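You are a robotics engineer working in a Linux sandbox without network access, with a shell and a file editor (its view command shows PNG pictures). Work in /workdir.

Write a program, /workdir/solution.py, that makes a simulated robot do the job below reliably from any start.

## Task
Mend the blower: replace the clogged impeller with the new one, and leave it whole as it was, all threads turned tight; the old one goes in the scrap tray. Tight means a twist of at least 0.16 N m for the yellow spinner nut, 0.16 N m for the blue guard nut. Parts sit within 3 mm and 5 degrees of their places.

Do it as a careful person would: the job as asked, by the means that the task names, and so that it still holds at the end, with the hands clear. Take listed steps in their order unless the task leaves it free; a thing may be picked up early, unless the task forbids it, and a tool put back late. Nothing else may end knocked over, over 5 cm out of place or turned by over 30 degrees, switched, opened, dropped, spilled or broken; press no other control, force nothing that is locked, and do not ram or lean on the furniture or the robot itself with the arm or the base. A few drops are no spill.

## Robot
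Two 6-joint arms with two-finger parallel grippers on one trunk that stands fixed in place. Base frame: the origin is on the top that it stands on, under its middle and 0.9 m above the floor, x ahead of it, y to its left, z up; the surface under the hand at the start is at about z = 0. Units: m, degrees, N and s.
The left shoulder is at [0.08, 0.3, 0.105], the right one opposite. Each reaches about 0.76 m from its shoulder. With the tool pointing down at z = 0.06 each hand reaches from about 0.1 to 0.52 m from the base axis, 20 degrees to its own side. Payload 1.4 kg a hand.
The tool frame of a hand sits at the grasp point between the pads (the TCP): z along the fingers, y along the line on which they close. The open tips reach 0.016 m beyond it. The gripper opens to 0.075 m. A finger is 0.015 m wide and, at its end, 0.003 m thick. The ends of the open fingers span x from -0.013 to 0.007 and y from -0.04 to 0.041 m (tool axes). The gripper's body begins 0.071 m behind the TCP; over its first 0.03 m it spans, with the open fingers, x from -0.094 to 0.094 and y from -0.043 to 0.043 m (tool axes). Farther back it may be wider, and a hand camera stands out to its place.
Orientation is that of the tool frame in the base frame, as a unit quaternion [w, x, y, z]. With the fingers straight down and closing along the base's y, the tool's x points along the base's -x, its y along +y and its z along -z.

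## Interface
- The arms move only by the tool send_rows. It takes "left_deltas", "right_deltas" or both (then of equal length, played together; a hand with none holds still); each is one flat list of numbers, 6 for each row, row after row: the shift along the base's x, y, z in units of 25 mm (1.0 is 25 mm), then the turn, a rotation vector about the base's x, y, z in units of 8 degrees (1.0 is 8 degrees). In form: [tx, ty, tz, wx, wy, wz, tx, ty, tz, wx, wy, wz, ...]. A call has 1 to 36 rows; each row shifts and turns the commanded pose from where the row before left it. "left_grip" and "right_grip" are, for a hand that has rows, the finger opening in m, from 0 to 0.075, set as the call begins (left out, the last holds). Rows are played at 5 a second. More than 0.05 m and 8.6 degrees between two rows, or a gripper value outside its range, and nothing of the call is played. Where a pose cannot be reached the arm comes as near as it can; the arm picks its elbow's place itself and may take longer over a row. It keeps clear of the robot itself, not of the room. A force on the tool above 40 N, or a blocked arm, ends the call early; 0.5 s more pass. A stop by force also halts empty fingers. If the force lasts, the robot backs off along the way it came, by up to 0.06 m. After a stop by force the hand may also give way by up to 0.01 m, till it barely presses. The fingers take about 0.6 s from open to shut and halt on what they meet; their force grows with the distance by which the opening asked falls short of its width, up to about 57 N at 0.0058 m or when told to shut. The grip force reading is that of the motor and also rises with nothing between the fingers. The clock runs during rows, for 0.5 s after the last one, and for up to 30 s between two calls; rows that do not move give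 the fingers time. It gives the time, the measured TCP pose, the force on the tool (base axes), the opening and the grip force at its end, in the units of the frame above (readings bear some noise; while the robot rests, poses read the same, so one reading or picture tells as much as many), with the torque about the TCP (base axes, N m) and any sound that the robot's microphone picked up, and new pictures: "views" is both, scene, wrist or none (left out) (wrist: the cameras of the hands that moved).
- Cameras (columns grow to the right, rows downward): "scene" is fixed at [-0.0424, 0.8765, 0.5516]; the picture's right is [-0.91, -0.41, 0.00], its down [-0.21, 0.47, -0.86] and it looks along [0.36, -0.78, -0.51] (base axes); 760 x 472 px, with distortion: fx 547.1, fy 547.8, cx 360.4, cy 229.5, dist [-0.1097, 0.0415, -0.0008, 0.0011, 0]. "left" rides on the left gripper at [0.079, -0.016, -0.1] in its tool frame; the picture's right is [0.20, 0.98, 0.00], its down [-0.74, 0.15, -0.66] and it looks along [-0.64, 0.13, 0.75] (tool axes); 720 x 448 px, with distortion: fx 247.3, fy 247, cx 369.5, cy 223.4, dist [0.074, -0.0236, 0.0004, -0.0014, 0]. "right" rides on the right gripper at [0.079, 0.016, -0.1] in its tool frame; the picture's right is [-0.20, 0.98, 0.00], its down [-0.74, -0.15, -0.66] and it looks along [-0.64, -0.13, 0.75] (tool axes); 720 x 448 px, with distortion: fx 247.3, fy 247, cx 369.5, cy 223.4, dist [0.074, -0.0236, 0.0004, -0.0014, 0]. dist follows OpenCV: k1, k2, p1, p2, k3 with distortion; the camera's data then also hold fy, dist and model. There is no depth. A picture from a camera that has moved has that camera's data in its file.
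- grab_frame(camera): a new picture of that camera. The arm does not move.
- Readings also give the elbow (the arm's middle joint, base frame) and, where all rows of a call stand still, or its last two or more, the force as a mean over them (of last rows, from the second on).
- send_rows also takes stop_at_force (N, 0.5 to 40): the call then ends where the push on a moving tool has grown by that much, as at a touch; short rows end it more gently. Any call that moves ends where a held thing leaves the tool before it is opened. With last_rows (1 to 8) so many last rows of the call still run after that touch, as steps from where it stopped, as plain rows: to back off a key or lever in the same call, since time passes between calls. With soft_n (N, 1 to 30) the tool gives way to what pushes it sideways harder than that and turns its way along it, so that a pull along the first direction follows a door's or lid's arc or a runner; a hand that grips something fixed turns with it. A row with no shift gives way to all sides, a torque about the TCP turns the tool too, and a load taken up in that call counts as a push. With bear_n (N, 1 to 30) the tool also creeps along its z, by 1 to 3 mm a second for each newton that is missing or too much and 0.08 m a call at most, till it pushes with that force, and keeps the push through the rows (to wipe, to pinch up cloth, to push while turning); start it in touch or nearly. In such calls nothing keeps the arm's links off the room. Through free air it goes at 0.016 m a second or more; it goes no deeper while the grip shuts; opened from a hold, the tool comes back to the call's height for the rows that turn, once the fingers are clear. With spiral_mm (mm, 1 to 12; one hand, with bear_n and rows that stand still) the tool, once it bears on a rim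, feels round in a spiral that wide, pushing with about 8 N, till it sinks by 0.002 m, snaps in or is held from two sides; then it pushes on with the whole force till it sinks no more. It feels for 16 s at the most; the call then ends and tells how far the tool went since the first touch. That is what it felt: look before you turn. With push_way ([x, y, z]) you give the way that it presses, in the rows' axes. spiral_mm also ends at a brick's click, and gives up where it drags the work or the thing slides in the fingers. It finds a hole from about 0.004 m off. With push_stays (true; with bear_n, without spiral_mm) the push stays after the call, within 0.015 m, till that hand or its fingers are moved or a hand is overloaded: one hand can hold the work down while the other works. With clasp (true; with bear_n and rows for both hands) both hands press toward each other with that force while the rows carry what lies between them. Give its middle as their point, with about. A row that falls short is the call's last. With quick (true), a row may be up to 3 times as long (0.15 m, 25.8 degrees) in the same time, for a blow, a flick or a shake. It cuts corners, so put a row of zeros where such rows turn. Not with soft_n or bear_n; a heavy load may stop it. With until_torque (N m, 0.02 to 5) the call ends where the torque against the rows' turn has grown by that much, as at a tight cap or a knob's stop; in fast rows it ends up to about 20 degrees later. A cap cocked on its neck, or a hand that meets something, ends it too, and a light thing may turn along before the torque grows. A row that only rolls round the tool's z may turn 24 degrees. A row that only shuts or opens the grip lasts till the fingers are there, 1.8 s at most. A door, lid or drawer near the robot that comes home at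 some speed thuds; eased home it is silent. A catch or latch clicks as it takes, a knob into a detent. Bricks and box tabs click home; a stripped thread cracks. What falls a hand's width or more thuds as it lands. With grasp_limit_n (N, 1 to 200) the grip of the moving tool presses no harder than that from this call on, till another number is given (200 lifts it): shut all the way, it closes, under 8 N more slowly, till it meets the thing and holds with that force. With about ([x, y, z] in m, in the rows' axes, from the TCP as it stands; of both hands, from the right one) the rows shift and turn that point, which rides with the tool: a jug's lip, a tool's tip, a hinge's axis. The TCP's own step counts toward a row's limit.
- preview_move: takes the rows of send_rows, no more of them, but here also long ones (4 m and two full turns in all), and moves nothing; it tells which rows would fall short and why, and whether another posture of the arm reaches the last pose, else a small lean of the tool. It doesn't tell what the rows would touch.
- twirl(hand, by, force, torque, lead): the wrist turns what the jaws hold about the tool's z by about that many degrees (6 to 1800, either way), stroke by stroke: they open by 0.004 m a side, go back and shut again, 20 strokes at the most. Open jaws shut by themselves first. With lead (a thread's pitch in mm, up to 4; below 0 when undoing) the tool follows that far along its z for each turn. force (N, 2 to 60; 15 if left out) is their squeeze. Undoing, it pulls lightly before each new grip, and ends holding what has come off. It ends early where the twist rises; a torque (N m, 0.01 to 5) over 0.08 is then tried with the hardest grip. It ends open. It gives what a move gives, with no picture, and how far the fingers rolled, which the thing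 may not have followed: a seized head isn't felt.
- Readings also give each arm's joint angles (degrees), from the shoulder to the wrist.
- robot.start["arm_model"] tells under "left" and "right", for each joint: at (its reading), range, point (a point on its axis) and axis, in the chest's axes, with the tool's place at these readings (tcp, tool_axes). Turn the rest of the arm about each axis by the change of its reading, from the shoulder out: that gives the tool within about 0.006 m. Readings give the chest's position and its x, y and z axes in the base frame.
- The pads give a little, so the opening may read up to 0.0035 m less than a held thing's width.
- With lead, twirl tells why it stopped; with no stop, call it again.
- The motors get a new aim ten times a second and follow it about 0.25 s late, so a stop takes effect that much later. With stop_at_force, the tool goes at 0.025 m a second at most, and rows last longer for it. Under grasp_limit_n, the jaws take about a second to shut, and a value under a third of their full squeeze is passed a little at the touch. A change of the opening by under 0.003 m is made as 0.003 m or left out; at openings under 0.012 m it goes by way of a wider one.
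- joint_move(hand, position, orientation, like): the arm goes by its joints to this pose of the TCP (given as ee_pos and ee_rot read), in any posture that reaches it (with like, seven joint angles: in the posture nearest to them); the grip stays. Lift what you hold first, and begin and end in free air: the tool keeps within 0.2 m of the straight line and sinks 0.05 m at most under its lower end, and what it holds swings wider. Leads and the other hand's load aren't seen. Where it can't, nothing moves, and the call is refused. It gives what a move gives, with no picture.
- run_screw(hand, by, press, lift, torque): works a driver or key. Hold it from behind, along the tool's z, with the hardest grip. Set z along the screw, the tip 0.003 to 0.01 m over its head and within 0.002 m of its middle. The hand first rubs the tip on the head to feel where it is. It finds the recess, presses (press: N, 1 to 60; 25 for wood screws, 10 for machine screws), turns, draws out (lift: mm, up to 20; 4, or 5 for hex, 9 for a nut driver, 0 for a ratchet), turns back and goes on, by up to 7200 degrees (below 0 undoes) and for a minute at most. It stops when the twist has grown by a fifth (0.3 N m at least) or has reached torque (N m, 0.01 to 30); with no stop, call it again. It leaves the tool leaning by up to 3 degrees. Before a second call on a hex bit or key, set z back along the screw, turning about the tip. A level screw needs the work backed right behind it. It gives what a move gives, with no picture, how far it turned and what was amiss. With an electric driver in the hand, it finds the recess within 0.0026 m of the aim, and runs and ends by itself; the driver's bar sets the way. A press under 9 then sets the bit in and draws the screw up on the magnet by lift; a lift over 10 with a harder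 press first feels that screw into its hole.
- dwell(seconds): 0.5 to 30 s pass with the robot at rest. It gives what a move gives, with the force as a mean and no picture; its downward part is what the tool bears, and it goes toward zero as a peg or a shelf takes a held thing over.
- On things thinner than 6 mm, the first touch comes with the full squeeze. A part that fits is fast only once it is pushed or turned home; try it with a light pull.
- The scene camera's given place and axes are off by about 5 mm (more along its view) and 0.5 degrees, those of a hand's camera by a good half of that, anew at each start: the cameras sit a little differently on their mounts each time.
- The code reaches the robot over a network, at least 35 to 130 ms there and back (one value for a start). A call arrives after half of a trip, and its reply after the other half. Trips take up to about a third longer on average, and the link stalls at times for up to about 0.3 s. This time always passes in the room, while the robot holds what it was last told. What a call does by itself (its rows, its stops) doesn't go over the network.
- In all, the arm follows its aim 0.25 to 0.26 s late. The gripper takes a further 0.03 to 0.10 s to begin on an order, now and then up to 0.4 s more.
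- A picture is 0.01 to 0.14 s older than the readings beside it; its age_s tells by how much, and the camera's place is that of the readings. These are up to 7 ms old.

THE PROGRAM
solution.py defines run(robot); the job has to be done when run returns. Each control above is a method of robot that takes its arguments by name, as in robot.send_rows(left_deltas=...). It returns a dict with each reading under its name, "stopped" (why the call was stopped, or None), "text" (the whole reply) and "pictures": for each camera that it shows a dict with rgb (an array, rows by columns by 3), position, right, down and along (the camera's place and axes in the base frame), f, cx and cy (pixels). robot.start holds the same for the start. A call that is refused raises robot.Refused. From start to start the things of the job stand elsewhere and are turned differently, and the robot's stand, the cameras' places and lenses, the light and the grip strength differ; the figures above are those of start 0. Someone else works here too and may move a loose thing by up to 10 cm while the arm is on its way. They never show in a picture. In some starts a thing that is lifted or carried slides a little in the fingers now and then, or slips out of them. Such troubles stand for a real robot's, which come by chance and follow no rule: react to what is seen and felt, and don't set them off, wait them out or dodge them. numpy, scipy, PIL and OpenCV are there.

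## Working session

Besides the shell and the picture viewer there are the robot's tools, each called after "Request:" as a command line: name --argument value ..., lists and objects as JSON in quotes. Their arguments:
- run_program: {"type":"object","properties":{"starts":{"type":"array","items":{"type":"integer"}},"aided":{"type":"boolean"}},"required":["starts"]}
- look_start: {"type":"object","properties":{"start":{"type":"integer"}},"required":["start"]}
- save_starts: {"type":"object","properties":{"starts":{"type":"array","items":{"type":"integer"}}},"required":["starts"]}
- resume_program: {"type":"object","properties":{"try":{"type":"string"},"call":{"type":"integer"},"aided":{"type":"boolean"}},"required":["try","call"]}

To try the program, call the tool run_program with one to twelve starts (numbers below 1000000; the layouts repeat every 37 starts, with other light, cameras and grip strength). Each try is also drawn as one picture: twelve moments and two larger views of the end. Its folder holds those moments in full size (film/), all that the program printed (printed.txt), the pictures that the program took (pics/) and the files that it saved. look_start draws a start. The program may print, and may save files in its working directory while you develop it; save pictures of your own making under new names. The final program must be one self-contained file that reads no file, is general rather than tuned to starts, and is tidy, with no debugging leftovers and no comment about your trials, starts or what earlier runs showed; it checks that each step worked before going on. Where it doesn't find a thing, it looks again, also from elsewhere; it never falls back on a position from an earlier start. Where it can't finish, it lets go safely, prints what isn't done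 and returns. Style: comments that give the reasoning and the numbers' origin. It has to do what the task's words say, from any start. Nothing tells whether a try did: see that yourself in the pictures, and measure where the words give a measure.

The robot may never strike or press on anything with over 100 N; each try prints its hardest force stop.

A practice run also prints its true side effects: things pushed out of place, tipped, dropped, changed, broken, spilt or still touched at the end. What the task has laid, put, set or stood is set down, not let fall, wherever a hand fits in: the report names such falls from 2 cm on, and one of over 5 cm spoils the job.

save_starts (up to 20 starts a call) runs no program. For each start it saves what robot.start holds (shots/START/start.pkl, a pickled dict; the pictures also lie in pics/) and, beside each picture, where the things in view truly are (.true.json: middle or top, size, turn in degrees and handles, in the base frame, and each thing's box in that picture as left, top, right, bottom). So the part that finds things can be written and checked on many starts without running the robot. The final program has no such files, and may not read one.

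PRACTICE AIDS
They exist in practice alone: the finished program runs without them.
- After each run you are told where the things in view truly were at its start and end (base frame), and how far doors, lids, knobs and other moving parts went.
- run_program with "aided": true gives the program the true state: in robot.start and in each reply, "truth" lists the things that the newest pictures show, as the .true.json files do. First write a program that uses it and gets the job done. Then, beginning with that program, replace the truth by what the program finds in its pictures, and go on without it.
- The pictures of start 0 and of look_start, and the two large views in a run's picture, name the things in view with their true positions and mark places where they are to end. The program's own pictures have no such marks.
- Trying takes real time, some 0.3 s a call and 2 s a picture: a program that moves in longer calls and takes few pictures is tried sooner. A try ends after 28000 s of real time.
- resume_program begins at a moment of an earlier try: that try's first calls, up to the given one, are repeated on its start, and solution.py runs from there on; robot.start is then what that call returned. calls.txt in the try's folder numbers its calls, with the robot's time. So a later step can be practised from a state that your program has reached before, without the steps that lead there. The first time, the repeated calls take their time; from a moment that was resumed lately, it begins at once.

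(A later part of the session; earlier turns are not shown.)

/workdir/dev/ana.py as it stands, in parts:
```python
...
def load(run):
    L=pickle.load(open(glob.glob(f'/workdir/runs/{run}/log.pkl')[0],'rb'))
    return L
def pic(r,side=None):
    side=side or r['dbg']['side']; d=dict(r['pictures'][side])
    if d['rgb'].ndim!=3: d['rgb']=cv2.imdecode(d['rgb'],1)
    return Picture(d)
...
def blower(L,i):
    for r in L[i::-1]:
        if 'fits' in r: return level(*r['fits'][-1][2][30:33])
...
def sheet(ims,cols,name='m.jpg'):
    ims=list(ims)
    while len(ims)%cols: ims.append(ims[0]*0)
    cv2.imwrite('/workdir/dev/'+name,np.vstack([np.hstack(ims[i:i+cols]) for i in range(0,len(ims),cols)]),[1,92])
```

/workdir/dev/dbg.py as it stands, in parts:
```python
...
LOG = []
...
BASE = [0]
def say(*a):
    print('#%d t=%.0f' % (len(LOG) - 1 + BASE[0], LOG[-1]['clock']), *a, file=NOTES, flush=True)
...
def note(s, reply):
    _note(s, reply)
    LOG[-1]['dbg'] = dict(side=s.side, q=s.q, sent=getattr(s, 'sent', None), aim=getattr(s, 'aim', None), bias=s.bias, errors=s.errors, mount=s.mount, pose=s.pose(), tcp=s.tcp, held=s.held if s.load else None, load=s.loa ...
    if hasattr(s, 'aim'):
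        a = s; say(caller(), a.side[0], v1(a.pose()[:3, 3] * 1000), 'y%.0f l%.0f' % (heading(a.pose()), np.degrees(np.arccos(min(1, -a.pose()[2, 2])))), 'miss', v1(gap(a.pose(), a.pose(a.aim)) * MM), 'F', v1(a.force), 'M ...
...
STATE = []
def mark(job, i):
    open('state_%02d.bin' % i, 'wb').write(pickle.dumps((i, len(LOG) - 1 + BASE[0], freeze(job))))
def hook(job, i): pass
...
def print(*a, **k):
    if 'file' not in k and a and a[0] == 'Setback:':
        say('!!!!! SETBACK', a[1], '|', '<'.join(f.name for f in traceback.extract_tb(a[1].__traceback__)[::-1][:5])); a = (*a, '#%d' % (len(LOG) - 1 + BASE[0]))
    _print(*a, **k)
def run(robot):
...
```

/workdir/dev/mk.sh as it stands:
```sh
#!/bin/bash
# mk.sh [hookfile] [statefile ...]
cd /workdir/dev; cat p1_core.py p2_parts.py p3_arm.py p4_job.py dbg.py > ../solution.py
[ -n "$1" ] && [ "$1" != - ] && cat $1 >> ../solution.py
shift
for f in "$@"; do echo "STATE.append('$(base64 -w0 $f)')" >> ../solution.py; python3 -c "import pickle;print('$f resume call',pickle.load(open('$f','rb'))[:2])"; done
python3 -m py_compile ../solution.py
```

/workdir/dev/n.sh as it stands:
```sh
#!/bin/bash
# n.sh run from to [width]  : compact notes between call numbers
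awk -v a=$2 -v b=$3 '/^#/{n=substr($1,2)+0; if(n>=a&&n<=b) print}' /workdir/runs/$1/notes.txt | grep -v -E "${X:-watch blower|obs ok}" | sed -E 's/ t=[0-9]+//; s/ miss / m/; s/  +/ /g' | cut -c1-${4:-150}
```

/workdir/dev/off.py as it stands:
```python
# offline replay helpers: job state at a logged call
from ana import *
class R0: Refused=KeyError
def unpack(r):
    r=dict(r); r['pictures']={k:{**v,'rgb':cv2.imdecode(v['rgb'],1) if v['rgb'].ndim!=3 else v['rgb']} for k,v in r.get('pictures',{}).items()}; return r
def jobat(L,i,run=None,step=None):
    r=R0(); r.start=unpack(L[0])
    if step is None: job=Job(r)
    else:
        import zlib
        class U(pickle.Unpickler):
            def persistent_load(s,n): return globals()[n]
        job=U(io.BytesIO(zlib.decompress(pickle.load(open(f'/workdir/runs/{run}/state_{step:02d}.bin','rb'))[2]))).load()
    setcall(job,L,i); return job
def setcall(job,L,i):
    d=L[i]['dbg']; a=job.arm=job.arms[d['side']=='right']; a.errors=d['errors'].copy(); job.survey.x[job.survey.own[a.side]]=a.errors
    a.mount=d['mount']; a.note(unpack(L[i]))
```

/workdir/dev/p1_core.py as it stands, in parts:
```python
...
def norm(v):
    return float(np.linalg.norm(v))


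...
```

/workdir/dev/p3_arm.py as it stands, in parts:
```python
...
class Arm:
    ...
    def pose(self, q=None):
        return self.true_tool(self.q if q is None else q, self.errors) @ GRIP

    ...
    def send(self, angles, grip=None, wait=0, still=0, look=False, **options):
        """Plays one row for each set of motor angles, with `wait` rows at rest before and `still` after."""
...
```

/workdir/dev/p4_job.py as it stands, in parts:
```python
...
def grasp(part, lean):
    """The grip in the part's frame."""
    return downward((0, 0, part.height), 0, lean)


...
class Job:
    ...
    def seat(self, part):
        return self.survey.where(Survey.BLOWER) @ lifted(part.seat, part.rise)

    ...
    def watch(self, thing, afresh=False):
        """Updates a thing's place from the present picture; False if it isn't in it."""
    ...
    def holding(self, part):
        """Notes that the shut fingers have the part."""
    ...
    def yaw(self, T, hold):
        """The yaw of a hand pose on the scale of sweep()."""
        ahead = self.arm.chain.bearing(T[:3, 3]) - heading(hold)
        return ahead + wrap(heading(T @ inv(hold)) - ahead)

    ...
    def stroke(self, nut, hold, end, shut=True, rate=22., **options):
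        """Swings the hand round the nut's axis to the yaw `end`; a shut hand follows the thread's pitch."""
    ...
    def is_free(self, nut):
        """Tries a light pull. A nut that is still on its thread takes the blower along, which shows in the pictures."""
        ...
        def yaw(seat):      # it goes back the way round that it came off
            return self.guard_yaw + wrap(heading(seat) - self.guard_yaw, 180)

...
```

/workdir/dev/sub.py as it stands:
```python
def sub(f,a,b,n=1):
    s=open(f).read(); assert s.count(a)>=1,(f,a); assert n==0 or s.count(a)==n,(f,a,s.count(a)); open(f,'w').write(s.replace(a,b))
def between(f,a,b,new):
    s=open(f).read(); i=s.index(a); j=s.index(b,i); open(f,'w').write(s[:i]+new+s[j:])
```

```bash
cd /workdir/dev; cat ana.py; ./n.sh 016_start13 44 60 190
```

```text
import sys,pickle,glob,numpy as np,cv2,importlib.util,io,os
np.set_printoptions(linewidth=200,suppress=True,precision=2)
src=''.join(open(f).read() for f in sorted(glob.glob('/workdir/dev/p[0-9]_*.py')))
exec(src,globals())
def load(run):
    L=pickle.load(open(glob.glob(f'/workdir/runs/{run}/log.pkl')[0],'rb'))
    return L
def pic(r,side=None):
    side=side or r['dbg']['side']; d=dict(r['pictures'][side])
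    if d['rgb'].ndim!=3: d['rgb']=cv2.imdecode(d['rgb'],1)
    return Picture(d)
def cam(r):
    d=r['dbg']; return d['pose']@inv(GRIP)@nudge(d['mount'],d['errors'][9:])
def blower(L,i):
    for r in L[i::-1]:
        if 'fits' in r: return level(*r['fits'][-1][2][30:33])
def overlay(p,M,T,sc=2,im=None,col=(0,255,0),only=True):
    if im is None: im=cv2.resize(p.rgb[...,::-1],None,fx=sc,fy=sc,interpolation=cv2.INTER_CUBIC)
    if M.shape[1]>3: u,n,ok=outline(p,M,T)
    else: u=p.project(M,T); ok=np.ones(len(u),bool)
    for v,o in zip(u,ok):
        if np.abs(v).max()<3000 and (o or not only): cv2.circle(im,tuple(np.round(((v+0.5)*sc-0.5)*8).astype(int)),8,col if o else (0,0,255),-1,cv2.LINE_AA,3)
    return im
def top(p,T,z,half=.125,res=.0003,c=(0,0)):
    a=np.arange(-half,half,res); X,Y=np.meshgrid(a+c[0],-a+c[1]); u=p.project(np.stack([X,Y,X*0+z],-1),T).astype(np.float32)
    return cv2.remap(p.rgb[...,::-1],u[...,0],u[...,1],cv2.INTER_CUBIC)
def gam(im,g=.55): return (255*(im/255.)**g).astype(np.uint8)
def sheet(ims,cols,name='m.jpg'):
    ims=list(ims)
    while len(ims)%cols: ims.append(ims[0]*0)
    cv2.imwrite('/workdir/dev/'+name,np.vstack([np.hstack(ims[i:i+cols]) for i in range(0,len(ims),cols)]),[1,92])
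#44 is_free<unscrew l [239.5 213.9 140.9] y82 l0 m[0.0 1.5 -1.0 0.2 -0.2 0.2] F [0.2 -0.5 -0.1] Mz 0.03 w23.9 P 
#45 is_free<unscrew l [239.7 214.2 143.1] y82 l0 m[0.2 1.9 -0.8 0.1 -0.3 0.2] F [-1.3 -0.7 -1.1] Mz 0.00 w23.9 P 
#45 is_free True rise 6.59 [3.8 3.2]
#46 unscrew<take_off l [240.3 212.7 156.4] y-26 l2 m[0.6 -0.1 -0.2 0.1 -0.0 0.4] F [-1.7 0.2 -0.9] Mz 0.03 w23.9 P 
#46 held share 0.77 n 23 chi 0 [-0.6 -0.3 1.1 -0.0 0.1 0.0] to seat [0.5 -0.3 22.0 -2.2 -1.1 81.7] tilt 2.3 est-truth [1.9 -3.4 -1.5] yaw -26/-12 tilt 2
#47 drop<park l [239.7 213.2 186.1] y-26 l12 m[-0.5 0.5 -0.7 0.1 0.3 0.1] F [-1.0 -0.1 -0.6] Mz 0.02 w23.9 
#48 drop<park l [239.1 213.0 187.3] y-26 l12 m[-1.1 0.3 0.6 0.2 0.1 0.1] F [0.1 0.3 0.2] Mz 0.01 w42.0 P 
#48 DROP blue nut from 187 [([0.238, 0.215, 0.135], 0), ([0.178, 0.029, 0.129], 0)]
#48 !!!!! SETBACK practice drop | park<take_off<<lambda><attempt
#49 back_off<<module> l [239.6 213.0 186.8] y-26 l12 m[-0.7 0.3 0.0 0.1 0.3 0.1] F [0.3 0.3 0.4] Mz 0.03 w42.0 
#50 back_off<<module> l [240.0 213.1 198.5] y-26 l15 m[0.5 0.1 -1.5 -0.0 0.1 0.1] F [-1.1 -0.5 -0.3] Mz -0.03 w42.0 
#51 travel<search l [238.7 213.1 199.5] y-26 l15 m[-1.3 0.0 -0.5 0.2 0.3 0.1] F [0.8 -0.1 0.1] Mz -0.04 w42.0 P 
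#51 astray blue nut [241.8 213.2 123.9 0.8 81.7] est-truth [3.8 -1.7 -3.1] yaw -1/-11 tilt 0
#51 watch blue nut True est-truth [3.8 -1.7 -3.1] yaw -1/-11 tilt 0
#52 travel<retrieve l [240.5 213.2 203.7] y-26 l17 m[-1.3 -0.0 -0.3 0.2 0.0 -0.1] F [0.5 -0.3 1.3] Mz 0.00 w42.0 P 
#52 astray blue nut [242.4 213.6 123.6 0.5 36.9] est-truth [4.5 -1.3 -3.4] yaw -0/-11 tilt 0
#52 watch blue nut True est-truth [4.5 -1.3 -3.4] yaw -0/-11 tilt 0
#53 travel<approach l [239.6 214.5 199.3] y-115 l19 m[-0.1 1.6 0.1 -0.0 -0.1 0.5] F [1.0 0.2 0.3] Mz 0.02 w42.0 P 
#53 watch blue nut True est-truth [2.0 -2.2 -85.0] yaw -108/-108 tilt 0
#54 travel<approach l [239.3 213.8 161.2] y-116 l10 m[-0.4 0.5 0.1 0.0 -0.2 0.2] F [-1.1 0.3 0.3] Mz -0.02 w42.0 P 
#54 watch blue nut True est-truth [2.2 -2.0 -85.0] yaw -107/-108 tilt 0
#55 approach<unscrew l [239.8 213.1 138.5] y-116 l5 m[0.3 -0.4 -0.7 0.0 0.0 0.1] F [-0.6 1.7 -1.3] Mz -0.01 w42.0 
#56 stroke<unscrew l [251.8 209.1 138.6] y-1 l8 m[12.3 -4.4 -1.0 0.9 -3.1 -65.2] F [0.8 -0.5 0.2] Mz -0.08 w0.0 P stopped in row 8 (left hand): the held thing left the tool; the commanded po
#57 holding<unscrew l [254.1 208.3 138.2] y-1 l8 m[2.2 -0.8 -0.4 -0.1 -0.2 0.1] F [-0.7 0.1 -0.9] Mz -0.01 w42.4 
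#57 !!!!! SETBACK the fingers missed the blue nut | holding<unscrew<take_off<retrieve<attempt
#58 back_off<<module> l [254.1 208.3 138.2] y-1 l8 m[2.2 -0.8 -0.4 -0.1 -0.2 0.1] F [-0.9 0.4 -1.1] Mz -0.02 w42.4 
#59 back_off<<module> l [254.8 207.6 199.1] y-1 l15 m[0.7 -0.7 -0.9 0.1 0.4 -0.2] F [-0.5 -0.6 -1.9] Mz -0.01 w42.4 
#60 travel<search l [255.2 207.7 200.3] y-25 l15 m[0.4 0.0 0.3 -0.1 -0.2 0.3] F [-0.4 0.2 -0.3] Mz 0.04 w42.4 P 
#60 astray blue nut [236.1 216.4 124.6 0.5 -156.8] est-truth [3.0 -2.7 -2.4] yaw 1/-22 tilt 0
#60 watch blue nut True est-truth [3.0 -2.7 -2.4] yaw 1/-22 tilt 0
```

```bash
cd /workdir/dev; cat > t7.py <<'E'
from off import *
ims=[]
for run,ids in (('016_start18',(47,58,61)),('016_start13',(45,54,56))):
    L=load(run)
    for i in ids:
        p=pic(L[i]); ims.append(p.rgb[100:420,150:590,::-1].copy())
    i=ids[-1]; print(L[i]['text'][:600].replace('\n',' | ')); print(np.array(L[i]['call'][1]['left_deltas']).reshape(-1,6), {k:v for k,v in L[i]['call'][1].items() if 'deltas' not in k})
    for k in (i-2,i-1,i,i+1,i+3,i+4): print(k,[(t['name'][:6],t['centre'],t['yaw'],t['tilt']) for t in L[k].get('truth',[]) if 'centre' in t and ('blue' in t['name'] or 'spare' in t['name'])])
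sheet(ims,3)
E
python3 t7.py
```

```text
clock: 153.6 | left_ee_pos: [0.2487, 0.2923, 0.1453] | left_ee_rot: [0.117, -0.443, 0.887, 0.061] | left_wrist_force: [0.9, 2.3, 0.3] | left_moment: [-0.03, -0.01, -0.05] | left_gripper_width: 0.0 | left_gripper_force: 46.1 | left_joint angles: [2.7, -20.3, 0.0, 115.4, 76.4, 102.7, 54.9] | left_elbow: [-0.0121, 0.303, 0.3532] | right_ee_pos: [0.1267, -0.549, 0.2085] | right_ee_rot: [0.087, 0.605, 0.788, -0.068] | right_wrist_force: [0.4, -0.9, 0.2] | right_moment: [-0.02, -0.03, -0.01] | right_gripper_width: 0.0749 | right_gripper_force: 0.1 | right_joint angles: [-75.0, -2.2, 0.0, 86.6, 82.9, 90.1, 0.0] | right_elbow: [0.06
[[ 0.    0.    0.    0.    0.    0.  ]
 [ 0.    0.    0.    0.    0.    0.  ]
 [-0.09 -0.05  0.    0.1   0.03  2.66]
 [-0.02 -0.02 -0.    0.09  0.03  2.67]
 [-0.01 -0.03 -0.    0.09  0.03  2.67]
 [ 0.   -0.03  0.    0.09  0.03  2.67]
 [ 0.01 -0.03  0.01  0.09  0.03  2.68]
 [ 0.02 -0.02  0.01  0.09  0.03  2.68]
 [ 0.03 -0.01  0.01  0.09  0.03  2.68]] {'quick': True, 'left_grip': 0.0, 'views': 'wrist'}
59 [('spare ', [0.297, 0.208, 0.064], -63.0, 0), ('blue g', [0.243, 0.291, 0.135], -121.0, 0), ('blue g', [0.333, 0.116, 0.129], -63.0, 0)]
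60 [('spare ', [0.297, 0.208, 0.064], -63.0, 0), ('blue g', [0.243, 0.291, 0.135], -121.0, 0), ('blue g', [0.333, 0.116, 0.129], -63.0, 0)]
61 [('spare ', [0.292, 0.209, 0.064], -58.0, 0), ('blue g', [0.231, 0.287, 0.135], -151.0, 0), ('blue g', [0.336, 0.121, 0.129], -58.0, 0)]
62 [('spare ', [0.292, 0.21, 0.064], -57.0, 0), ('blue g', [0.231, 0.287, 0.135], -128.0, 0), ('blue g', [0.336, 0.121, 0.129], -57.0, 0)]
64 [('spare ', [0.292, 0.21, 0.064], -57.0, 0), ('blue g', [0.231, 0.287, 0.135], -128.0, 0), ('blue g', [0.336, 0.121, 0.129], -57.0, 0)]
65 [('spare ', [0.292, 0.21, 0.064], -57.0, 0), ('blue g', [0.231, 0.287, 0.135], -128.0, 0), ('blue g', [0.336, 0.121, 0.129], -57.0, 0)]
clock: 154.4 | left_ee_pos: [0.2497, 0.2077, 0.1483] | left_ee_rot: [0.075, 0.011, 0.997, -0.022] | left_wrist_force: [0.8, -0.5, 0.2] | left_moment: [-0.07, 0.02, -0.08] | left_gripper_width: 0.0 | left_gripper_force: 41.0 | left_joint angles: [22.3, -12.3, 0.0, 109.4, 74.1, 90.8, 21.0] | left_elbow: [0.026, 0.314, 0.3628] | right_ee_pos: [0.126, -0.5489, 0.2079] | right_ee_rot: [0.088, 0.606, 0.788, -0.067] | right_wrist_force: [-0.6, 0.2, 0.2] | right_moment: [-0.02, 0.0, 0.01] | right_gripper_width: 0.075 | right_gripper_force: 0.1 | right_joint angles: [-75.1, -2.3, 0.0, 86.8, 82.8, 90.0, 0.0] | right_elbow: [0.0622, -0
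[[ 0.    0.    0.    0.    0.    0.  ]
 [ 0.    0.    0.    0.    0.    0.  ]
 [-0.    0.01 -0.   -0.01  0.07  2.49]
 [-0.    0.01  0.   -0.01  0.07  2.5 ]
 [-0.    0.    0.01 -0.02  0.07  2.5 ]
 [-0.    0.    0.01 -0.02  0.06  2.5 ]
 [ 0.   -0.    0.01 -0.02  0.06  2.5 ]
 [ 0.   -0.    0.01 -0.02  0.06  2.5 ]
 [ 0.01 -0.01  0.01 -0.03  0.06  2.5 ]
 [ 0.01 -0.01  0.01 -0.03  0.06  2.5 ]
 [ 0.01 -0.01  0.01 -0.03  0.07  2.5 ]] {'quick': True, 'left_grip': 0.0, 'views': 'wrist'}
54 [('spare ', [0.217, 0.119, 0.064], -108.0, 0), ('blue g', [0.238, 0.215, 0.135], -11.0, 0), ('blue g', [0.178, 0.029, 0.129], -108.0, 0)]
55 [('spare ', [0.217, 0.119, 0.064], -108.0, 0), ('blue g', [0.238, 0.215, 0.135], -11.0, 0), ('blue g', [0.178, 0.029, 0.129], -108.0, 0)]
56 [('spare ', [0.216, 0.122, 0.064], -106.0, 0), ('blue g', [0.233, 0.219, 0.135], -22.0, 0), ('blue g', [0.178, 0.031, 0.129], -106.0, 0)]
57 [('spare ', [0.216, 0.122, 0.064], -106.0, 0), ('blue g', [0.233, 0.219, 0.135], -22.0, 0), ('blue g', [0.178, 0.031, 0.129], -106.0, 0)]
59 [('spare ', [0.216, 0.122, 0.064], -106.0, 0), ('blue g', [0.233, 0.219, 0.135], -22.0, 0), ('blue g', [0.178, 0.031, 0.129], -106.0, 0)]
60 [('spare ', [0.216, 0.122, 0.064], -106.0, 0), ('blue g', [0.233, 0.219, 0.135], -22.0, 0), ('blue g', [0.178, 0.031, 0.129], -106.0, 0)]
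```

View /workdir/dev/m.jpg

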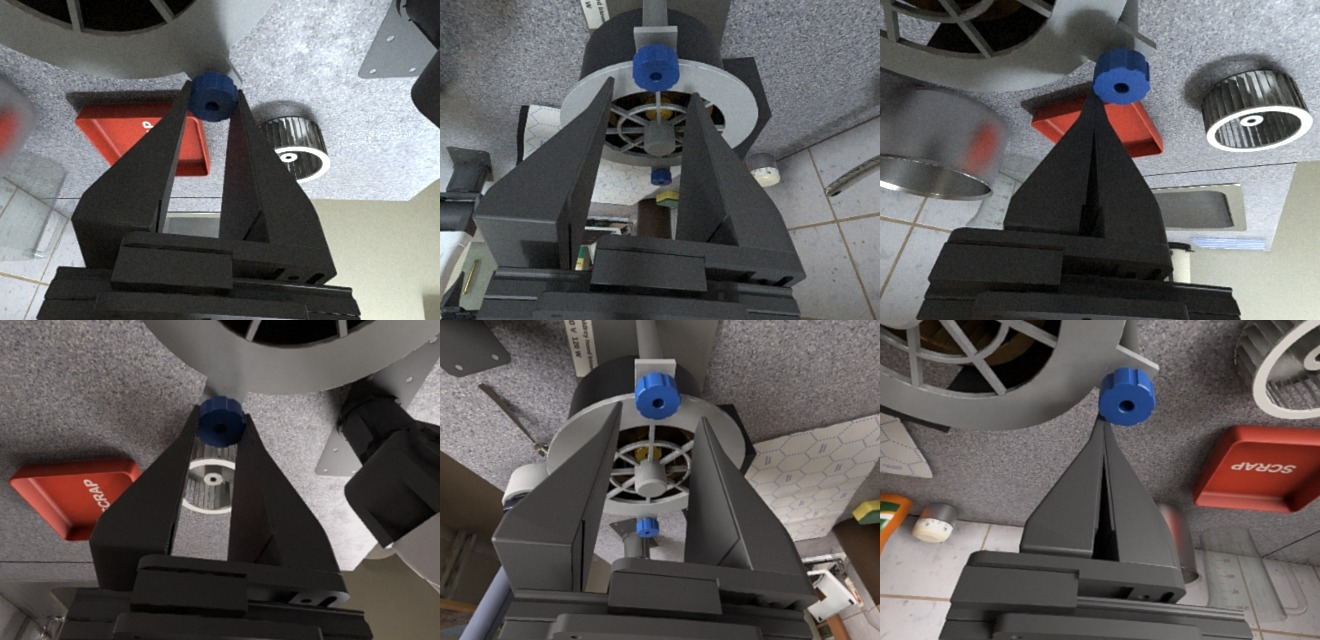

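```bash
cd /workdir/runs; grep -l "held thing left" */notes.txt; for r in $(grep -l "held thing left" */notes.txt | grep -v "^01[56]"); do echo $r; grep -B3 -A1 "held thing left" $r | cut -c1-230 | head -12; done; cat 016_start18/printed.txt | tail -30
```

```text
009_start4/notes.txt
012_start23/notes.txt
016_start13/notes.txt
016_start18/notes.txt
009_start4/notes.txt
#294 t=519 pick<screw_on r [126.4 54.4 11.3] y79 l0 miss [-0.1 0.6 -1.0 -0.0 0.1 -0.1] F [-0.3 -1.4 0.1] Mz -0.01 w23.0  
#295 t=520 lift<screw_on r [126.9 55.4 34.8] y79 l0 miss [0.4 1.6 -2.5 0.1 0.2 -0.2] F [-0.6 -0.1 -1.3] Mz 0.03 w23.0 P 
#295 t=520      held share 0.66 n 19 chi 1 [-0.4 0.4 -0.3 0.2 -0.3 0.0] to seat [-140.7 172.1 -61.4 -0.1 -0.6 167.0] tilt 0.4 est-truth [1.4 2.3 -0.4] yaw 79/-169 tilt 0
#296 t=522 travel<line_up r [125.4 57.1 177.1] y79 l15 miss [-1.5 1.7 -22.9 -2.3 0.7 0.2] F [0.3 1.8 -0.2] Mz 0.01 w0.0  heard: thud | stopped in row 5 (right hand): the held thing left the tool; the commanded pose is now the meas
#296 t=522 Traceback (most recent call last):
012_start23/notes.txt
#227 t=482 pick<take r [210.2 148.4 30.2] y72 l20 miss [0.0 0.5 -0.6 -0.0 -0.1 0.1] F [0.3 0.8 1.5] Mz -0.04 w22.4  
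#228 t=483 lift<pick r [209.2 146.9 53.0] y72 l20 miss [-0.9 -1.0 -2.8 -0.3 0.1 0.1] F [-1.2 -2.6 -1.6] Mz -0.02 w22.4 P 
#228 t=483      held share 0.94 n 49 chi 0 [-1.6 0.2 0.2 0.1 -0.5 -0.0] to seat [-173.2 273.8 -25.1 0.0 -0.4 172.8] tilt 0.2 est-truth [3.2 5.7 0.9] yaw 72/-142 tilt 0
#229 t=486 travel<line_up r [208.8 148.9 200.1] y72 l25 miss [-0.4 2.0 0.1 0.1 -0.0 0.2] F [0.3 -0.5 -0.3] Mz 0.02 w0.0  heard: thud | stopped in row 6 (right hand): the held thing left the tool; the commanded pose is now the meas
#229 t=486 !!!!! SETBACK the new impeller left the fingers | send<line<travel<line_up<slide_on
Setback: practice drop #52
Setback: the fingers missed the blue nut #62
Setback: the way was blocked #76
Setback: the blue nut did not come to rest where it should #83
Setback: the blue nut did not come to rest where it should #88
Setback: the blue nut did not come to rest where it should #93
NOT DONE take off the first guard nut
ended at step 2 244.3
```

```bash
cd /workdir/dev; python3 - <<'E'
from sub import *
sub('dbg.py',"""def mark(job, i):
    open('state_%02d.bin' % i, 'wb')""","""JOB = []
def mark(job, i, name=None):
    JOB[:] = job, i
    open(name or 'state_%02d.bin' % i, 'wb')""")
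sub('dbg.py',"""a = (*a, '#%d' % (len(LOG) - 1 + BASE[0]))""","""a = (*a, '#%d' % (len(LOG) - 1 + BASE[0]))
        mark(*JOB, 'state_c%03d.bin' % (len(LOG) - 1 + BASE[0]))""")
E
cat > h_x.py <<'E'

def hook(job, i):
    arm = job.arm; r = arm.robot.start; BASE[0] = 60
    arm.errors[:] = ERR; job.survey.x[job.survey.own[arm.side]] = ERR
    arm.note(r); arm.sent, arm.aim, arm.bias = arm.tcp, arm.q, np.zeros(6)
    nut = job.blue[0] if norm(job.seat(job.blue[0])[:2, 3] - arm.pose()[:2, 3]) < .05 else job.blue[1]
    job.watch(job.blower); job.anchor = job.blower.place; nut.rise = .0055
    hold = grasp(nut, 15)
    def tn(): say('   nut', [(t['centre'], t['yaw'], t['tilt']) for t in arm.reply.get('truth', []) if 'centre' in t and ('blue' in t['name'] or 'spare' in t['name'])])
    arm.send([], grip=0., still=2, look=True); tn()
    y = job.yaw(arm.pose(), hold)
    def turn(to):
        nonlocal y
        for y in np.linspace(y, to, int(abs(to - y) / 6) + 1)[1:]:
            job.stroke(nut, hold, y, rate=7., still=1, look=True); tn()
            if abs(arm.moment[2]) > .35: say('stiff'); break
    y0 = y
    turn(y0 + 42)
    job.holding(nut)
    if job.is_free(nut): return True
    tn(); turn(y0); turn(y0 + 72)
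    job.is_free(nut); tn()
    return True
E
python3 - <<'E'
from off import *
L=load('016_start18'); open('h_x.py','a').write('ERR=np.array(%r)\n'%L[60]['dbg']['errors'].tolist())
E
./mk.sh h_x.py ../runs/016_start18/state_02.bin; sed -n 58,64p ../runs/016_start18/calls.txt | cut -c1-100
```

```text
../runs/016_start18/state_02.bin resume call (2, 13)
58 149.2 s send_rows
59 150.4 s send_rows
60 151.2 s send_rows
61 153.6 s send_rows
62 154.6 s send_rows
63 155.5 s send_rows
64 157.0 s send_rows
```

Request:
resume_program --try "016_start18" --call 60 --aided true

```text
start 18: the program ran to its end; ended at 163 s after 11 calls; force stops 0; side effects: blower nut0 is still touched; picture: runs/017_start18/film.png
truly, at the start (base frame, m): spare hood blower middle [0.298, 0.208, 0.064], turned -63.0 degrees; new impeller middle [0.157, 0.515, 0.026], turned 116.0 degrees; grey inlet guard middle [0.289, 0.203, 0.128], turned -63.0 degrees; yellow spinner nut middle [0.288, 0.203, 0.093], turned -63.0 degrees; blue guard nut middle [0.244, 0.291, 0.129], turned -63.0 degrees; blue guard nut middle [0.333, 0.116, 0.129], turned -63.0 degrees; clogged impeller middle [0.288, 0.203, 0.075], turned -63.0 degrees; scrap tray top [0.359, 0.508, 0.004], turned -89.0 degrees; new grease filter middle [0.34, -0.243, 0.004], its own corners [[0.162, 0.017, 0.005], [0.162, -0.505, 0.005], [0.519, -0.505, 0.005], [0.519, 0.018, 0.005]], 100% lying open; new carbon filter middle [0.328, -0.255, 0.002], its own corners [[0.149, 0.005, 0.002], [0.15, -0.517, 0.002], [0.507, -0.517, 0.002], [0.508, 0.006, 0.002]], 100% lying open; saucepan middle [0.585, 0.33, 0.067], turned -90.0 degrees; sponge middle [0.605, -0.343, 0.016]; scrap tray middle [0.359, 0.508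, 0.015], turned -89.0 degrees; scrubbing brush middle [0.615, -0.21, 0.042], turned -95.0 degrees; washing-up liquid middle [0.63, -0.09, 0.113], turned -80.0 degrees; measuring jug middle [0.6, 0.61, 0.073], turned 110.0 degrees
truly, at the end (base frame, m): spare hood blower middle [0.297, 0.208, 0.064], turned -63.0 degrees; new impeller middle [0.157, 0.515, 0.026], turned 116.0 degrees; grey inlet guard middle [0.288, 0.203, 0.128], turned -63.0 degrees; yellow spinner nut middle [0.288, 0.204, 0.093], turned -63.0 degrees; blue guard nut middle [0.245, 0.292, 0.14], turned -80.0 degrees; blue guard nut middle [0.333, 0.116, 0.129], turned -63.0 degrees; clogged impeller middle [0.288, 0.204, 0.075], turned -63.0 degrees; scrap tray top [0.359, 0.508, 0.004], turned -89.0 degrees; scrap tray middle [0.359, 0.508, 0.015], turned -89.0 degrees; teaspoon middle [0.0, 0.17, 0.007], turned -86.0 degrees; saucepan middle [0.585, 0.33, 0.067], turned -90.0 degrees; new carbon filter middle [0.328, -0.255, 0.002], its own corners [[0.149, 0.005, 0.002], [0.15, -0.517, 0.002], [0.507, -0.517, 0.002], [0.508, 0.006, 0.002]], 100% lying open; new grease filter middle [0.34, -0.243, 0.004], its own corners [[0.162, 0.017, 0.005], [0.162, -0.505, 0.005], [0.519, -0.505, 0.005], [0.519, 0.018, 0.005]], 100% lying open
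truly, parts that move: dial turns from 0 (shut) to 355 (open) degrees: 0 at the start, 0 to 0 on the way, 0 at the end
ended at step 2 163.2
```

```bash
cd /workdir/dev; ./n.sh 017_start18 59 80 200
```

```text
#60 hook<<module> l [243.3 289.9 138.6] y-75 l15 m[88.3 -274.5 -61.5 -16.7 0.1 -66.8] F [0.0 0.3 0.8] Mz -0.03 w41.6 
#61 observe<watch l [243.1 290.1 138.3] y-75 l15 m[-0.2 0.2 -0.4 -0.0 0.1 0.1] F [-0.2 -0.6 0.1] Mz -0.01 w41.6 P 
#62 hook<<module> l [243.5 290.3 138.0] y-75 l15 m[0.2 0.4 -0.5 0.0 0.1 0.1] F [-0.4 -0.9 0.1] Mz 0.02 w24.8 P 
#62 nut [([0.297, 0.208, 0.064], -63.0, 0), ([0.243, 0.291, 0.135], -121.0, 0), ([0.333, 0.116, 0.129], -63.0, 0)]
#63 stroke<turn l [242.9 290.2 138.7] y-70 l15 m[-0.7 -0.4 -0.8 -0.2 0.3 -0.5] F [-0.1 -0.6 0.3] Mz -0.03 w24.8 P 
#63 nut [([0.297, 0.208, 0.064], -63.0, 0), ([0.243, 0.291, 0.135], -117.0, 0), ([0.333, 0.116, 0.129], -63.0, 0)]
#64 stroke<turn l [244.0 290.6 139.6] y-63 l15 m[0.4 0.0 0.1 -0.5 0.2 -0.2] F [-1.2 -0.6 -0.6] Mz 0.01 w24.8 P 
#64 nut [([0.297, 0.208, 0.064], -63.0, 0), ([0.244, 0.291, 0.136], -110.0, 0), ([0.333, 0.116, 0.129], -63.0, 0)]
#65 stroke<turn l [244.0 290.2 139.3] y-57 l15 m[0.4 -0.4 -0.2 -0.4 0.2 -0.2] F [-0.2 0.0 -0.6] Mz 0.03 w24.8 P 
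#65 nut [([0.297, 0.208, 0.064], -63.0, 0), ([0.244, 0.291, 0.136], -104.0, 0), ([0.333, 0.116, 0.129], -63.0, 0)]
#66 stroke<turn l [243.8 290.4 139.4] y-51 l15 m[0.1 -0.2 -0.1 -0.5 0.2 -0.1] F [1.6 0.7 1.6] Mz 0.07 w24.8 P 
#66 nut [([0.297, 0.208, 0.064], -63.0, 0), ([0.243, 0.291, 0.136], -98.0, 0), ([0.333, 0.116, 0.129], -63.0, 0)]
#67 stroke<turn l [243.7 290.7 139.7] y-45 l15 m[0.1 0.1 0.1 -0.4 0.0 -0.3] F [0.5 1.0 0.3] Mz 0.01 w24.8 P 
#67 nut [([0.297, 0.208, 0.064], -63.0, 0), ([0.243, 0.291, 0.136], -92.0, 0), ([0.333, 0.116, 0.129], -63.0, 0)]
#68 stroke<turn l [244.0 290.8 139.8] y-39 l15 m[0.3 0.2 0.2 -0.6 -0.1 -0.0] F [-0.4 -0.3 0.0] Mz -0.02 w24.8 P 
#68 nut [([0.297, 0.208, 0.064], -63.0, 0), ([0.243, 0.291, 0.137], -86.0, 0), ([0.333, 0.116, 0.129], -63.0, 0)]
#69 stroke<turn l [244.1 290.6 139.6] y-33 l15 m[0.5 -0.0 0.0 -0.5 -0.1 -0.2] F [-0.3 0.3 -0.1] Mz 0.00 w24.8 P 
#69 nut [([0.297, 0.208, 0.064], -63.0, 0), ([0.243, 0.291, 0.136], -80.0, 0), ([0.333, 0.116, 0.129], -63.0, 0)]
#70 is_free<hook l [244.5 290.3 141.2] y-33 l16 m[0.8 -0.3 -0.4 -0.6 -0.3 -0.1] F [-0.3 -0.4 -0.7] Mz -0.03 w24.8 P 
#71 is_free<hook l [245.2 291.3 143.5] y-33 l15 m[1.5 0.7 -0.1 -0.3 -0.2 -0.1] F [-0.5 -0.1 -0.6] Mz -0.03 w24.8 P 
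#71 is_free True rise 5.61 [4.0 3.9]
#71 ===== end
```

```bash
cd /workdir/dev; X='watch|obs ok|settle|stroke' ./n.sh 016_start13 61 112 135 | grep -v -E "lower<|is_free<" ; echo; cat ../runs/016_start15/printed.txt ../runs/016_start17/printed.txt
```

```text
#61 travel<retrieve l [236.2 216.8 203.8] y-25 l17 m[0.1 0.5 -0.8 -0.0 0.2 0.3] F [0.1 0.5 -1.1] Mz 0.05 w42.4 P 
#61 astray blue nut [237.1 217.2 123.6 0.4 -39.2] est-truth [4.2 -1.8 -3.4] yaw 0/-22 tilt 0
#62 travel<approach l [239.4 214.7 198.9] y-109 l19 m[-0.2 1.2 -0.1 0.1 -0.1 0.3] F [0.4 0.2 -0.8] Mz 0.02 w42.4 P 
#63 travel<approach l [236.6 216.2 162.0] y-110 l8 m[0.4 0.1 0.9 -0.2 -0.4 0.0] F [0.3 -0.2 0.2] Mz 0.01 w42.4 P 
#64 approach<unscrew l [235.6 216.3 139.8] y-110 l5 m[0.3 -0.4 0.7 -0.1 -0.2 0.1] F [0.2 1.0 0.2] Mz -0.02 w42.4 
#70 is_free True rise 6.01 [3.3 3.2]
#71 unscrew<take_off l [236.1 217.3 155.6] y-25 l5 m[1.2 0.4 -0.4 0.3 -0.1 0.2] F [0.1 0.8 -1.0] Mz 0.00 w23.9 P 
#71 held share 0.76 n 22 chi 0 [-0.3 -0.3 1.3 -0.1 -0.1 0.0] to seat [1.1 0.2 20.7 0.5 -0.3 80.8] tilt 0.5 est-truth [2.1 -3.0 -1.8] ya
#72 travel<free_spot l [236.6 217.0 198.6] y-25 l15 m[0.5 -0.3 -1.4 -0.1 0.3 0.1] F [0.3 -0.2 -0.7] Mz 0.00 w23.9 
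#73 travel<free_spot l [342.1 288.1 201.3] y-2 l13 m[0.2 -0.3 1.3 0.2 0.0 -0.1] F [-1.9 -1.1 -1.0] Mz -0.02 w23.9 P 
#74 travel<park l [342.6 287.7 54.8] y-3 l5 m[0.7 -0.6 0.4 0.1 -0.0 -0.1] F [-2.6 0.1 -0.2] Mz -0.02 w23.9 P 
#74 held share 0.77 n 23 chi 0 [0.0 0.1 0.0 0.1 0.2 -0.0] to seat [107.7 70.6 -80.1 0.2 0.1 103.7] tilt 0.1 est-truth [0.7 -0.5 -2.6] y
#75 put_down<park l [342.3 287.7 25.2] y-3 l5 m[0.4 -0.4 0.8 -0.0 0.3 -0.1] F [-0.3 -1.2 1.0] Mz -0.02 w23.8 
#84 let_go<put_down l [341.6 288.7 11.1] y-2 l5 m[-0.2 0.1 0.3 -0.2 -0.0 0.0] F [-0.8 -0.3 1.8] Mz -0.02 w23.8 
#85 let_go<put_down l [341.7 288.5 11.2] y-2 l5 m[-0.1 -0.1 0.4 -0.2 -0.0 0.0] F [-0.3 -0.1 0.5] Mz -0.02 w41.9 
#86 let_go<put_down l [341.8 288.3 30.8] y-2 l5 m[-0.0 -0.3 -0.0 -0.2 -0.0 0.0] F [0.3 -0.5 -1.8] Mz -0.02 w41.9 
#87 let_go<put_down l [341.3 288.4 70.2] y-2 l5 m[-0.6 -0.2 -0.6 -0.2 -0.1 -0.1] F [-0.7 -0.8 -1.1] Mz -0.03 w41.9 P 
#87 ===== 3 take off the second guard nut
#88 travel<approach l [341.2 288.4 70.8] y-2 l10 m[-0.6 -0.1 0.5 -0.0 0.2 -0.0] F [1.6 -0.9 0.5] Mz 0.04 w41.9 P 
#89 travel<approach l [341.2 288.8 34.0] y-2 l10 m[-0.9 0.4 1.8 -0.0 -0.1 0.1] F [0.3 -0.6 0.5] Mz -0.01 w41.9 P 
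#90 approach<pick l [342.0 288.1 10.4] y-2 l10 m[0.3 -0.1 0.1 -0.1 0.1 -0.0] F [-0.4 -0.2 1.0] Mz 0.01 w41.9 
#91 pick<take l [341.8 288.4 9.9] y-2 l10 m[0.1 0.2 -0.4 0.0 0.1 -0.0] F [-0.1 -0.1 1.1] Mz 0.00 w23.9 
#92 lift<pick l [341.3 288.0 34.7] y-2 l10 m[-0.3 -0.2 -0.6 0.0 0.1 -0.0] F [0.4 -0.2 -0.5] Mz -0.01 w23.8 P 
#92 held share 0.83 n 24 chi 0 [-0.7 -0.1 0.7 -0.0 -0.1 0.0] to seat [107.1 71.3 -99.5 -0.1 -0.1 103.8] tilt 0.1 est-truth [1.0 -1.1 -3
#93 drop<hook l [342.2 287.6 124.5] y-2 l10 m[0.9 -0.4 -0.2 -0.1 -0.1 0.0] F [-1.2 -0.1 -0.8] Mz 0.01 w23.8 
#94 drop<hook l [341.9 287.5 124.9] y-2 l10 m[0.6 -0.4 0.1 -0.0 -0.1 0.1] F [-0.3 0.1 -0.3] Mz 0.01 w41.9 P heard: thud
#94 DROP blue nut from 125 [([0.339, 0.349, 0.012], 90), ([0.178, 0.031, 0.129], 0)]
#95 travel<search l [341.6 286.8 200.6] y-2 l12 m[-0.3 -0.7 0.6 0.1 0.1 0.1] F [1.9 0.8 0.7] Mz 0.01 w41.9 P 
#95 astray blue nut [344.5 353.5 18.0 150.4 -129.7] est-truth [3.0 1.5 -0.9] yaw -133/-41 tilt 90
#96 travel<retrieve l [344.4 354.1 200.4] y11 l12 m[-0.1 0.6 0.4 0.3 0.1 0.1] F [-1.1 0.1 -1.0] Mz 0.03 w41.9 
#97 travel<retrieve l [344.3 354.0 98.5] y11 l0 m[-0.2 0.5 0.5 0.2 -0.2 0.2] F [1.2 0.4 1.0] Mz 0.04 w41.9 P 
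#97 astray blue nut None 
#98 travel<search l [344.4 354.3 198.8] y11 l12 m[0.1 0.2 -1.2 0.0 0.0 0.2] F [0.2 -0.1 -2.1] Mz 0.01 w41.9 P 
#98 astray blue nut None 
#99 travel<search l [343.4 353.7 200.1] y90 l12 m[-0.9 -0.4 0.1 -0.1 0.1 -0.0] F [1.7 0.4 1.5] Mz -0.05 w41.9 P 
#99 astray blue nut [333.1 346.0 12.9 88.9 50.7] est-truth [-0.9 3.2 1.0] yaw 51/-41 tilt 90
#100 travel<retrieve l [333.1 346.3 199.7] y10 l13 m[0.0 0.3 -0.3 -0.1 -0.0 0.4] F [0.5 0.7 2.0] Mz 0.02 w41.9 
#101 travel<retrieve l [331.7 345.9 93.4] y10 l0 m[-1.3 -0.1 0.5 0.1 -0.0 0.1] F [-1.2 -0.2 -0.4] Mz -0.02 w41.9 P 
#101 astray blue nut [340.5 354.4 18.5 147.7 -118.0] est-truth [-0.5 1.6 -0.2] yaw -129/-41 tilt 90
#102 travel<approach l [332.2 346.0 198.5] y10 l12 m[0.5 0.1 -1.5 0.2 0.3 0.1] F [-0.4 0.0 -1.9] Mz -0.03 w41.9 
#103 travel<approach l [338.0 349.2 199.1] y90 l38 m[0.1 -0.4 -0.9 -0.3 0.2 -0.3] F [3.3 -0.2 2.3] Mz -0.06 w41.9 
#104 travel<approach l [337.2 348.8 70.9] y90 l38 m[-0.8 -0.9 0.1 -0.1 0.1 -0.1] F [-0.1 0.8 -0.4] Mz -0.01 w41.9 P 
#104 astray blue nut [334.1 345.9 8.4 92.4 49.4] est-truth [0.3 3.0 -3.9] yaw 49/-41 tilt 90
#105 travel<approach l [339.1 348.6 200.4] y90 l39 m[1.9 -0.2 0.4 -0.0 0.1 -0.1] F [-1.6 0.8 -2.8] Mz -0.01 w41.9 
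#106 travel<approach l [340.6 354.0 200.0] y49 l20 m[0.0 0.5 -0.0 0.1 0.1 0.0] F [0.5 0.3 1.4] Mz 0.04 w41.9 
#107 travel<approach l [339.7 353.7 68.2] y49 l20 m[-0.9 0.2 0.5 0.1 0.0 -0.1] F [0.4 0.7 0.2] Mz 0.03 w41.9 P 
#107 astray blue nut [335.2 345.4 7.7 90.8 48.6] est-truth [1.5 2.4 -4.4] yaw 48/-41 tilt 90
#107 !!!!! SETBACK there is no way to grip the blue nut | any_grip<<lambda><approach<pick<retrieve
#108 back_off<hook l [340.1 354.3 68.0] y49 l20 m[-0.5 0.8 0.4 0.1 0.1 -0.0] F [-0.0 0.2 0.7] Mz -0.01 w41.9 
#109 back_off<hook l [339.8 354.6 198.9] y49 l20 m[-0.2 0.3 -1.1 0.1 -0.2 0.0] F [-0.7 0.4 -1.7] Mz 0.00 w41.9 
#110 travel<retrieve l [336.2 345.7 199.6] y10 l13 m[1.0 0.3 -0.4 0.3 -0.1 0.3] F [-2.0 -0.8 -1.5] Mz 0.01 w41.9 
#111 travel<retrieve l [335.3 345.5 89.5] y9 l0 m[0.0 0.1 1.8 0.1 0.1 0.0] F [1.9 2.1 0.8] Mz -0.01 w41.9 P 
#111 astray blue nut None 
#112 travel<search l [335.0 345.4 199.5] y9 l12 m[-0.3 -0.0 -0.5 0.1 0.1 0.0] F [0.4 0.6 0.4] Mz 0.00 w41.9 P 
#112 astray blue nut [333.7 345.9 10.3 83.4 45.3] est-truth [0.2 2.6 -0.8] yaw 45/-41 tilt 90

Setback: practice drop #54
Setback: there is no way to grip the blue nut #92
Setback: there is no way to grip the blue nut #95
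Setback: there is no way to grip the blue nut #98
Setback: there is no way to grip the blue nut #101
Setback: there is no way to grip the blue nut #104
Setback: there is no way to grip the blue nut #107
no recovery
ended at step 3 266.8
Setback: practice drop #63
Setback: there is no room on the counter for the blue nut #205
Setback: there is no room on the counter for the blue nut #206
Setback: there is no room on the counter for the blue nut #207
Setback: there is no room on the counter for the blue nut #208
Setback: there is no room on the counter for the blue nut #209
Setback: there is no room on the counter for the blue nut #210
no recovery
ended at step 3 558.1
```

```bash
cd /workdir/dev; cat > t8.py <<'E'
from off import *
ims=[]
for run,ids in (('016_start13',(95,97,98,101,107,111)),('016_start15',(88,92,95))):
    L=load(run)
    for i in ids:
        if L[i].get('pictures'): p=pic(L[i]); ims.append(cv2.resize(p.rgb[...,::-1],None,fx=.7,fy=.7))
sheet(ims,3)
E
python3 t8.py;  X='watch|obs ok|settle|stroke' ./n.sh 016_start15 54 96 135 | grep -v -E "lower<|is_free<|travel<"
```

```text
#54 drop<park r [255.7 -58.8 193.0] y54 l12 m[-1.6 -2.4 0.4 -0.4 0.1 -0.2] F [0.1 0.3 -0.2] Mz 0.02 w42.2 P 
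#54 DROP blue nut from 193 [([0.254, -0.069, 0.131], 34), ([0.234, -0.253, 0.129], 0)]
#54 !!!!! SETBACK practice drop | park<take_off<<lambda><attempt
#55 back_off<<module> r [256.2 -58.2 193.4] y54 l12 m[-1.1 -1.8 0.8 -0.4 -0.0 -0.1] F [0.3 0.2 -0.2] Mz -0.03 w42.2 
#56 back_off<<module> r [254.7 -59.9 200.3] y54 l12 m[-1.5 -1.7 0.3 0.1 0.1 0.0] F [0.0 -0.3 -1.0] Mz -0.02 w42.2 
#57 astray blue nut [256.9 -60.7 123.6 34.5 -82.6] est-truth [3.5 3.8 -0.9] yaw -88/-157 tilt 34
#58 astray blue nut [257.1 -60.7 123.9 35.1 -83.8] est-truth [3.6 3.7 -0.6] yaw -88/-157 tilt 34
#59 astray blue nut [256.0 -58.8 123.8 36.6 -79.7] est-truth [2.9 5.5 -0.7] yaw -85/-157 tilt 34
#61 astray blue nut [259.6 -62.6 122.5 33.3 -87.3] est-truth [5.8 2.0 -1.8] yaw -93/-157 tilt 34
#64 approach<pick r [258.4 -71.8 133.7] y89 l38 m[-1.5 -1.8 -0.1 0.1 -0.1 -0.3] F [0.0 1.6 1.9] Mz 0.00 w42.2 
#66 pick<retrieve r [259.8 -69.3 134.4] y89 l38 m[-0.2 0.7 0.6 0.1 -0.0 0.1] F [-0.0 0.1 -0.1] Mz 0.00 w23.1 
#67 lift<pick r [258.8 -69.5 159.1] y90 l38 m[-1.1 0.5 0.3 0.1 0.0 0.2] F [-1.3 0.6 -1.7] Mz 0.02 w23.1 P 
#67 held share 0.77 n 20 chi 0 [-3.7 0.1 -0.8 0.1 0.2 -0.0] to seat [-0.6 -4.6 29.6 33.2 1.1 2.0] tilt 33.2 est-truth [1.7 5.2 -0.2] ya
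#70 held share 0.92 n 24 chi 0 [0.1 -0.1 0.0 -0.1 0.0 0.0] to seat [137.0 -233.2 -78.6 -0.1 0.1 -64.6] tilt 0.2 est-truth [2.2 0.9 -1.1
#71 put_down<park r [392.5 -290.0 25.4] y22 l5 m[-1.0 -1.0 2.9 -0.1 -0.0 0.3] F [0.5 -0.7 1.2] Mz 0.03 w23.1 
#79 let_go<put_down r [393.7 -289.7 11.9] y22 l6 m[-0.6 -2.2 0.4 -0.1 -0.2 0.1] F [-3.0 0.1 0.1] Mz 0.03 w23.1 
#80 let_go<put_down r [393.6 -289.3 11.9] y22 l6 m[-0.7 -1.8 0.4 -0.1 -0.2 0.2] F [0.6 0.1 -0.2] Mz 0.02 w42.0 
#81 let_go<put_down r [393.7 -289.3 30.8] y22 l5 m[-0.6 -1.8 -0.7 -0.2 -0.1 0.1] F [0.3 -0.4 -1.5] Mz -0.01 w42.0 
#82 let_go<put_down r [393.0 -288.9 69.1] y22 l5 m[-1.2 -1.3 -2.4 -0.1 -0.1 0.1] F [0.2 0.1 -0.2] Mz 0.01 w42.0 P 
#82 ===== 3 take off the second guard nut
#85 approach<pick r [394.4 -291.4 11.8] y22 l10 m[-2.2 -2.5 -0.9 -0.4 0.0 -0.1] F [-0.9 -0.2 1.0] Mz 0.05 w42.0 
#87 pick<take r [396.7 -288.2 12.7] y22 l10 m[0.2 0.7 -0.1 0.2 -0.1 0.2] F [-0.4 -0.1 -0.0] Mz -0.01 w23.1 
#88 lift<pick r [397.4 -287.8 37.7] y22 l10 m[0.9 1.1 -0.0 0.2 -0.1 0.2] F [0.2 -0.8 -1.3] Mz 0.04 w23.1 P 
#88 held share 1.00 n 28 chi 0 [-1.7 -0.1 1.1 0.0 0.5 0.0] to seat [139.8 -231.8 -97.0 0.4 0.5 118.4] tilt 0.5 est-truth [2.9 1.6 -1.5]
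#89 drop<hook r [398.1 -286.2 88.9] y22 l10 m[0.7 1.6 0.1 0.3 0.1 -0.0] F [-1.9 -0.2 -1.4] Mz -0.01 w23.1 
#90 drop<hook r [398.9 -286.3 89.5] y22 l10 m[1.5 1.5 0.7 0.3 0.1 -0.1] F [-0.8 0.1 -0.4] Mz 0.00 w42.2 P 
#90 DROP blue nut from 89 [([0.397, -0.287, 0.008], 0), ([0.234, -0.253, 0.129], 0)]
#91 astray blue nut [413.0 -290.4 -14.1 22.4 -174.8] est-truth [12.9 -3.7 -14.7] yaw -144/134 tilt 0
#92 astray blue nut [408.1 -288.3 -7.8 26.0 -174.8] est-truth [7.6 -1.6 -8.6] yaw -144/134 tilt 0
#92 !!!!! SETBACK there is no way to grip the blue nut | any_grip<<lambda><approach<pick<retrieve
#93 back_off<hook r [412.5 -289.4 68.5] y2 l0 m[-0.5 1.0 2.6 0.2 0.0 0.2] F [-1.7 -0.2 -0.2] Mz 0.01 w42.2 
#94 back_off<hook r [412.7 -288.5 200.5] y2 l15 m[0.2 0.9 0.5 0.2 0.0 -0.1] F [-0.2 0.0 -1.6] Mz -0.03 w42.2 
#95 astray blue nut [404.0 -289.6 -0.3 27.5 157.9] est-truth [3.6 -1.3 -1.2] yaw 142/134 tilt 0
#95 !!!!! SETBACK there is no way to grip the blue nut | any_grip<<lambda><approach<pick<retrieve
#96 back_off<hook r [407.4 -284.6 72.4] y2 l0 m[-0.7 3.7 0.2 0.1 -0.1 0.3] F [-0.3 -0.0 0.7] Mz 0.02 w42.2 
```

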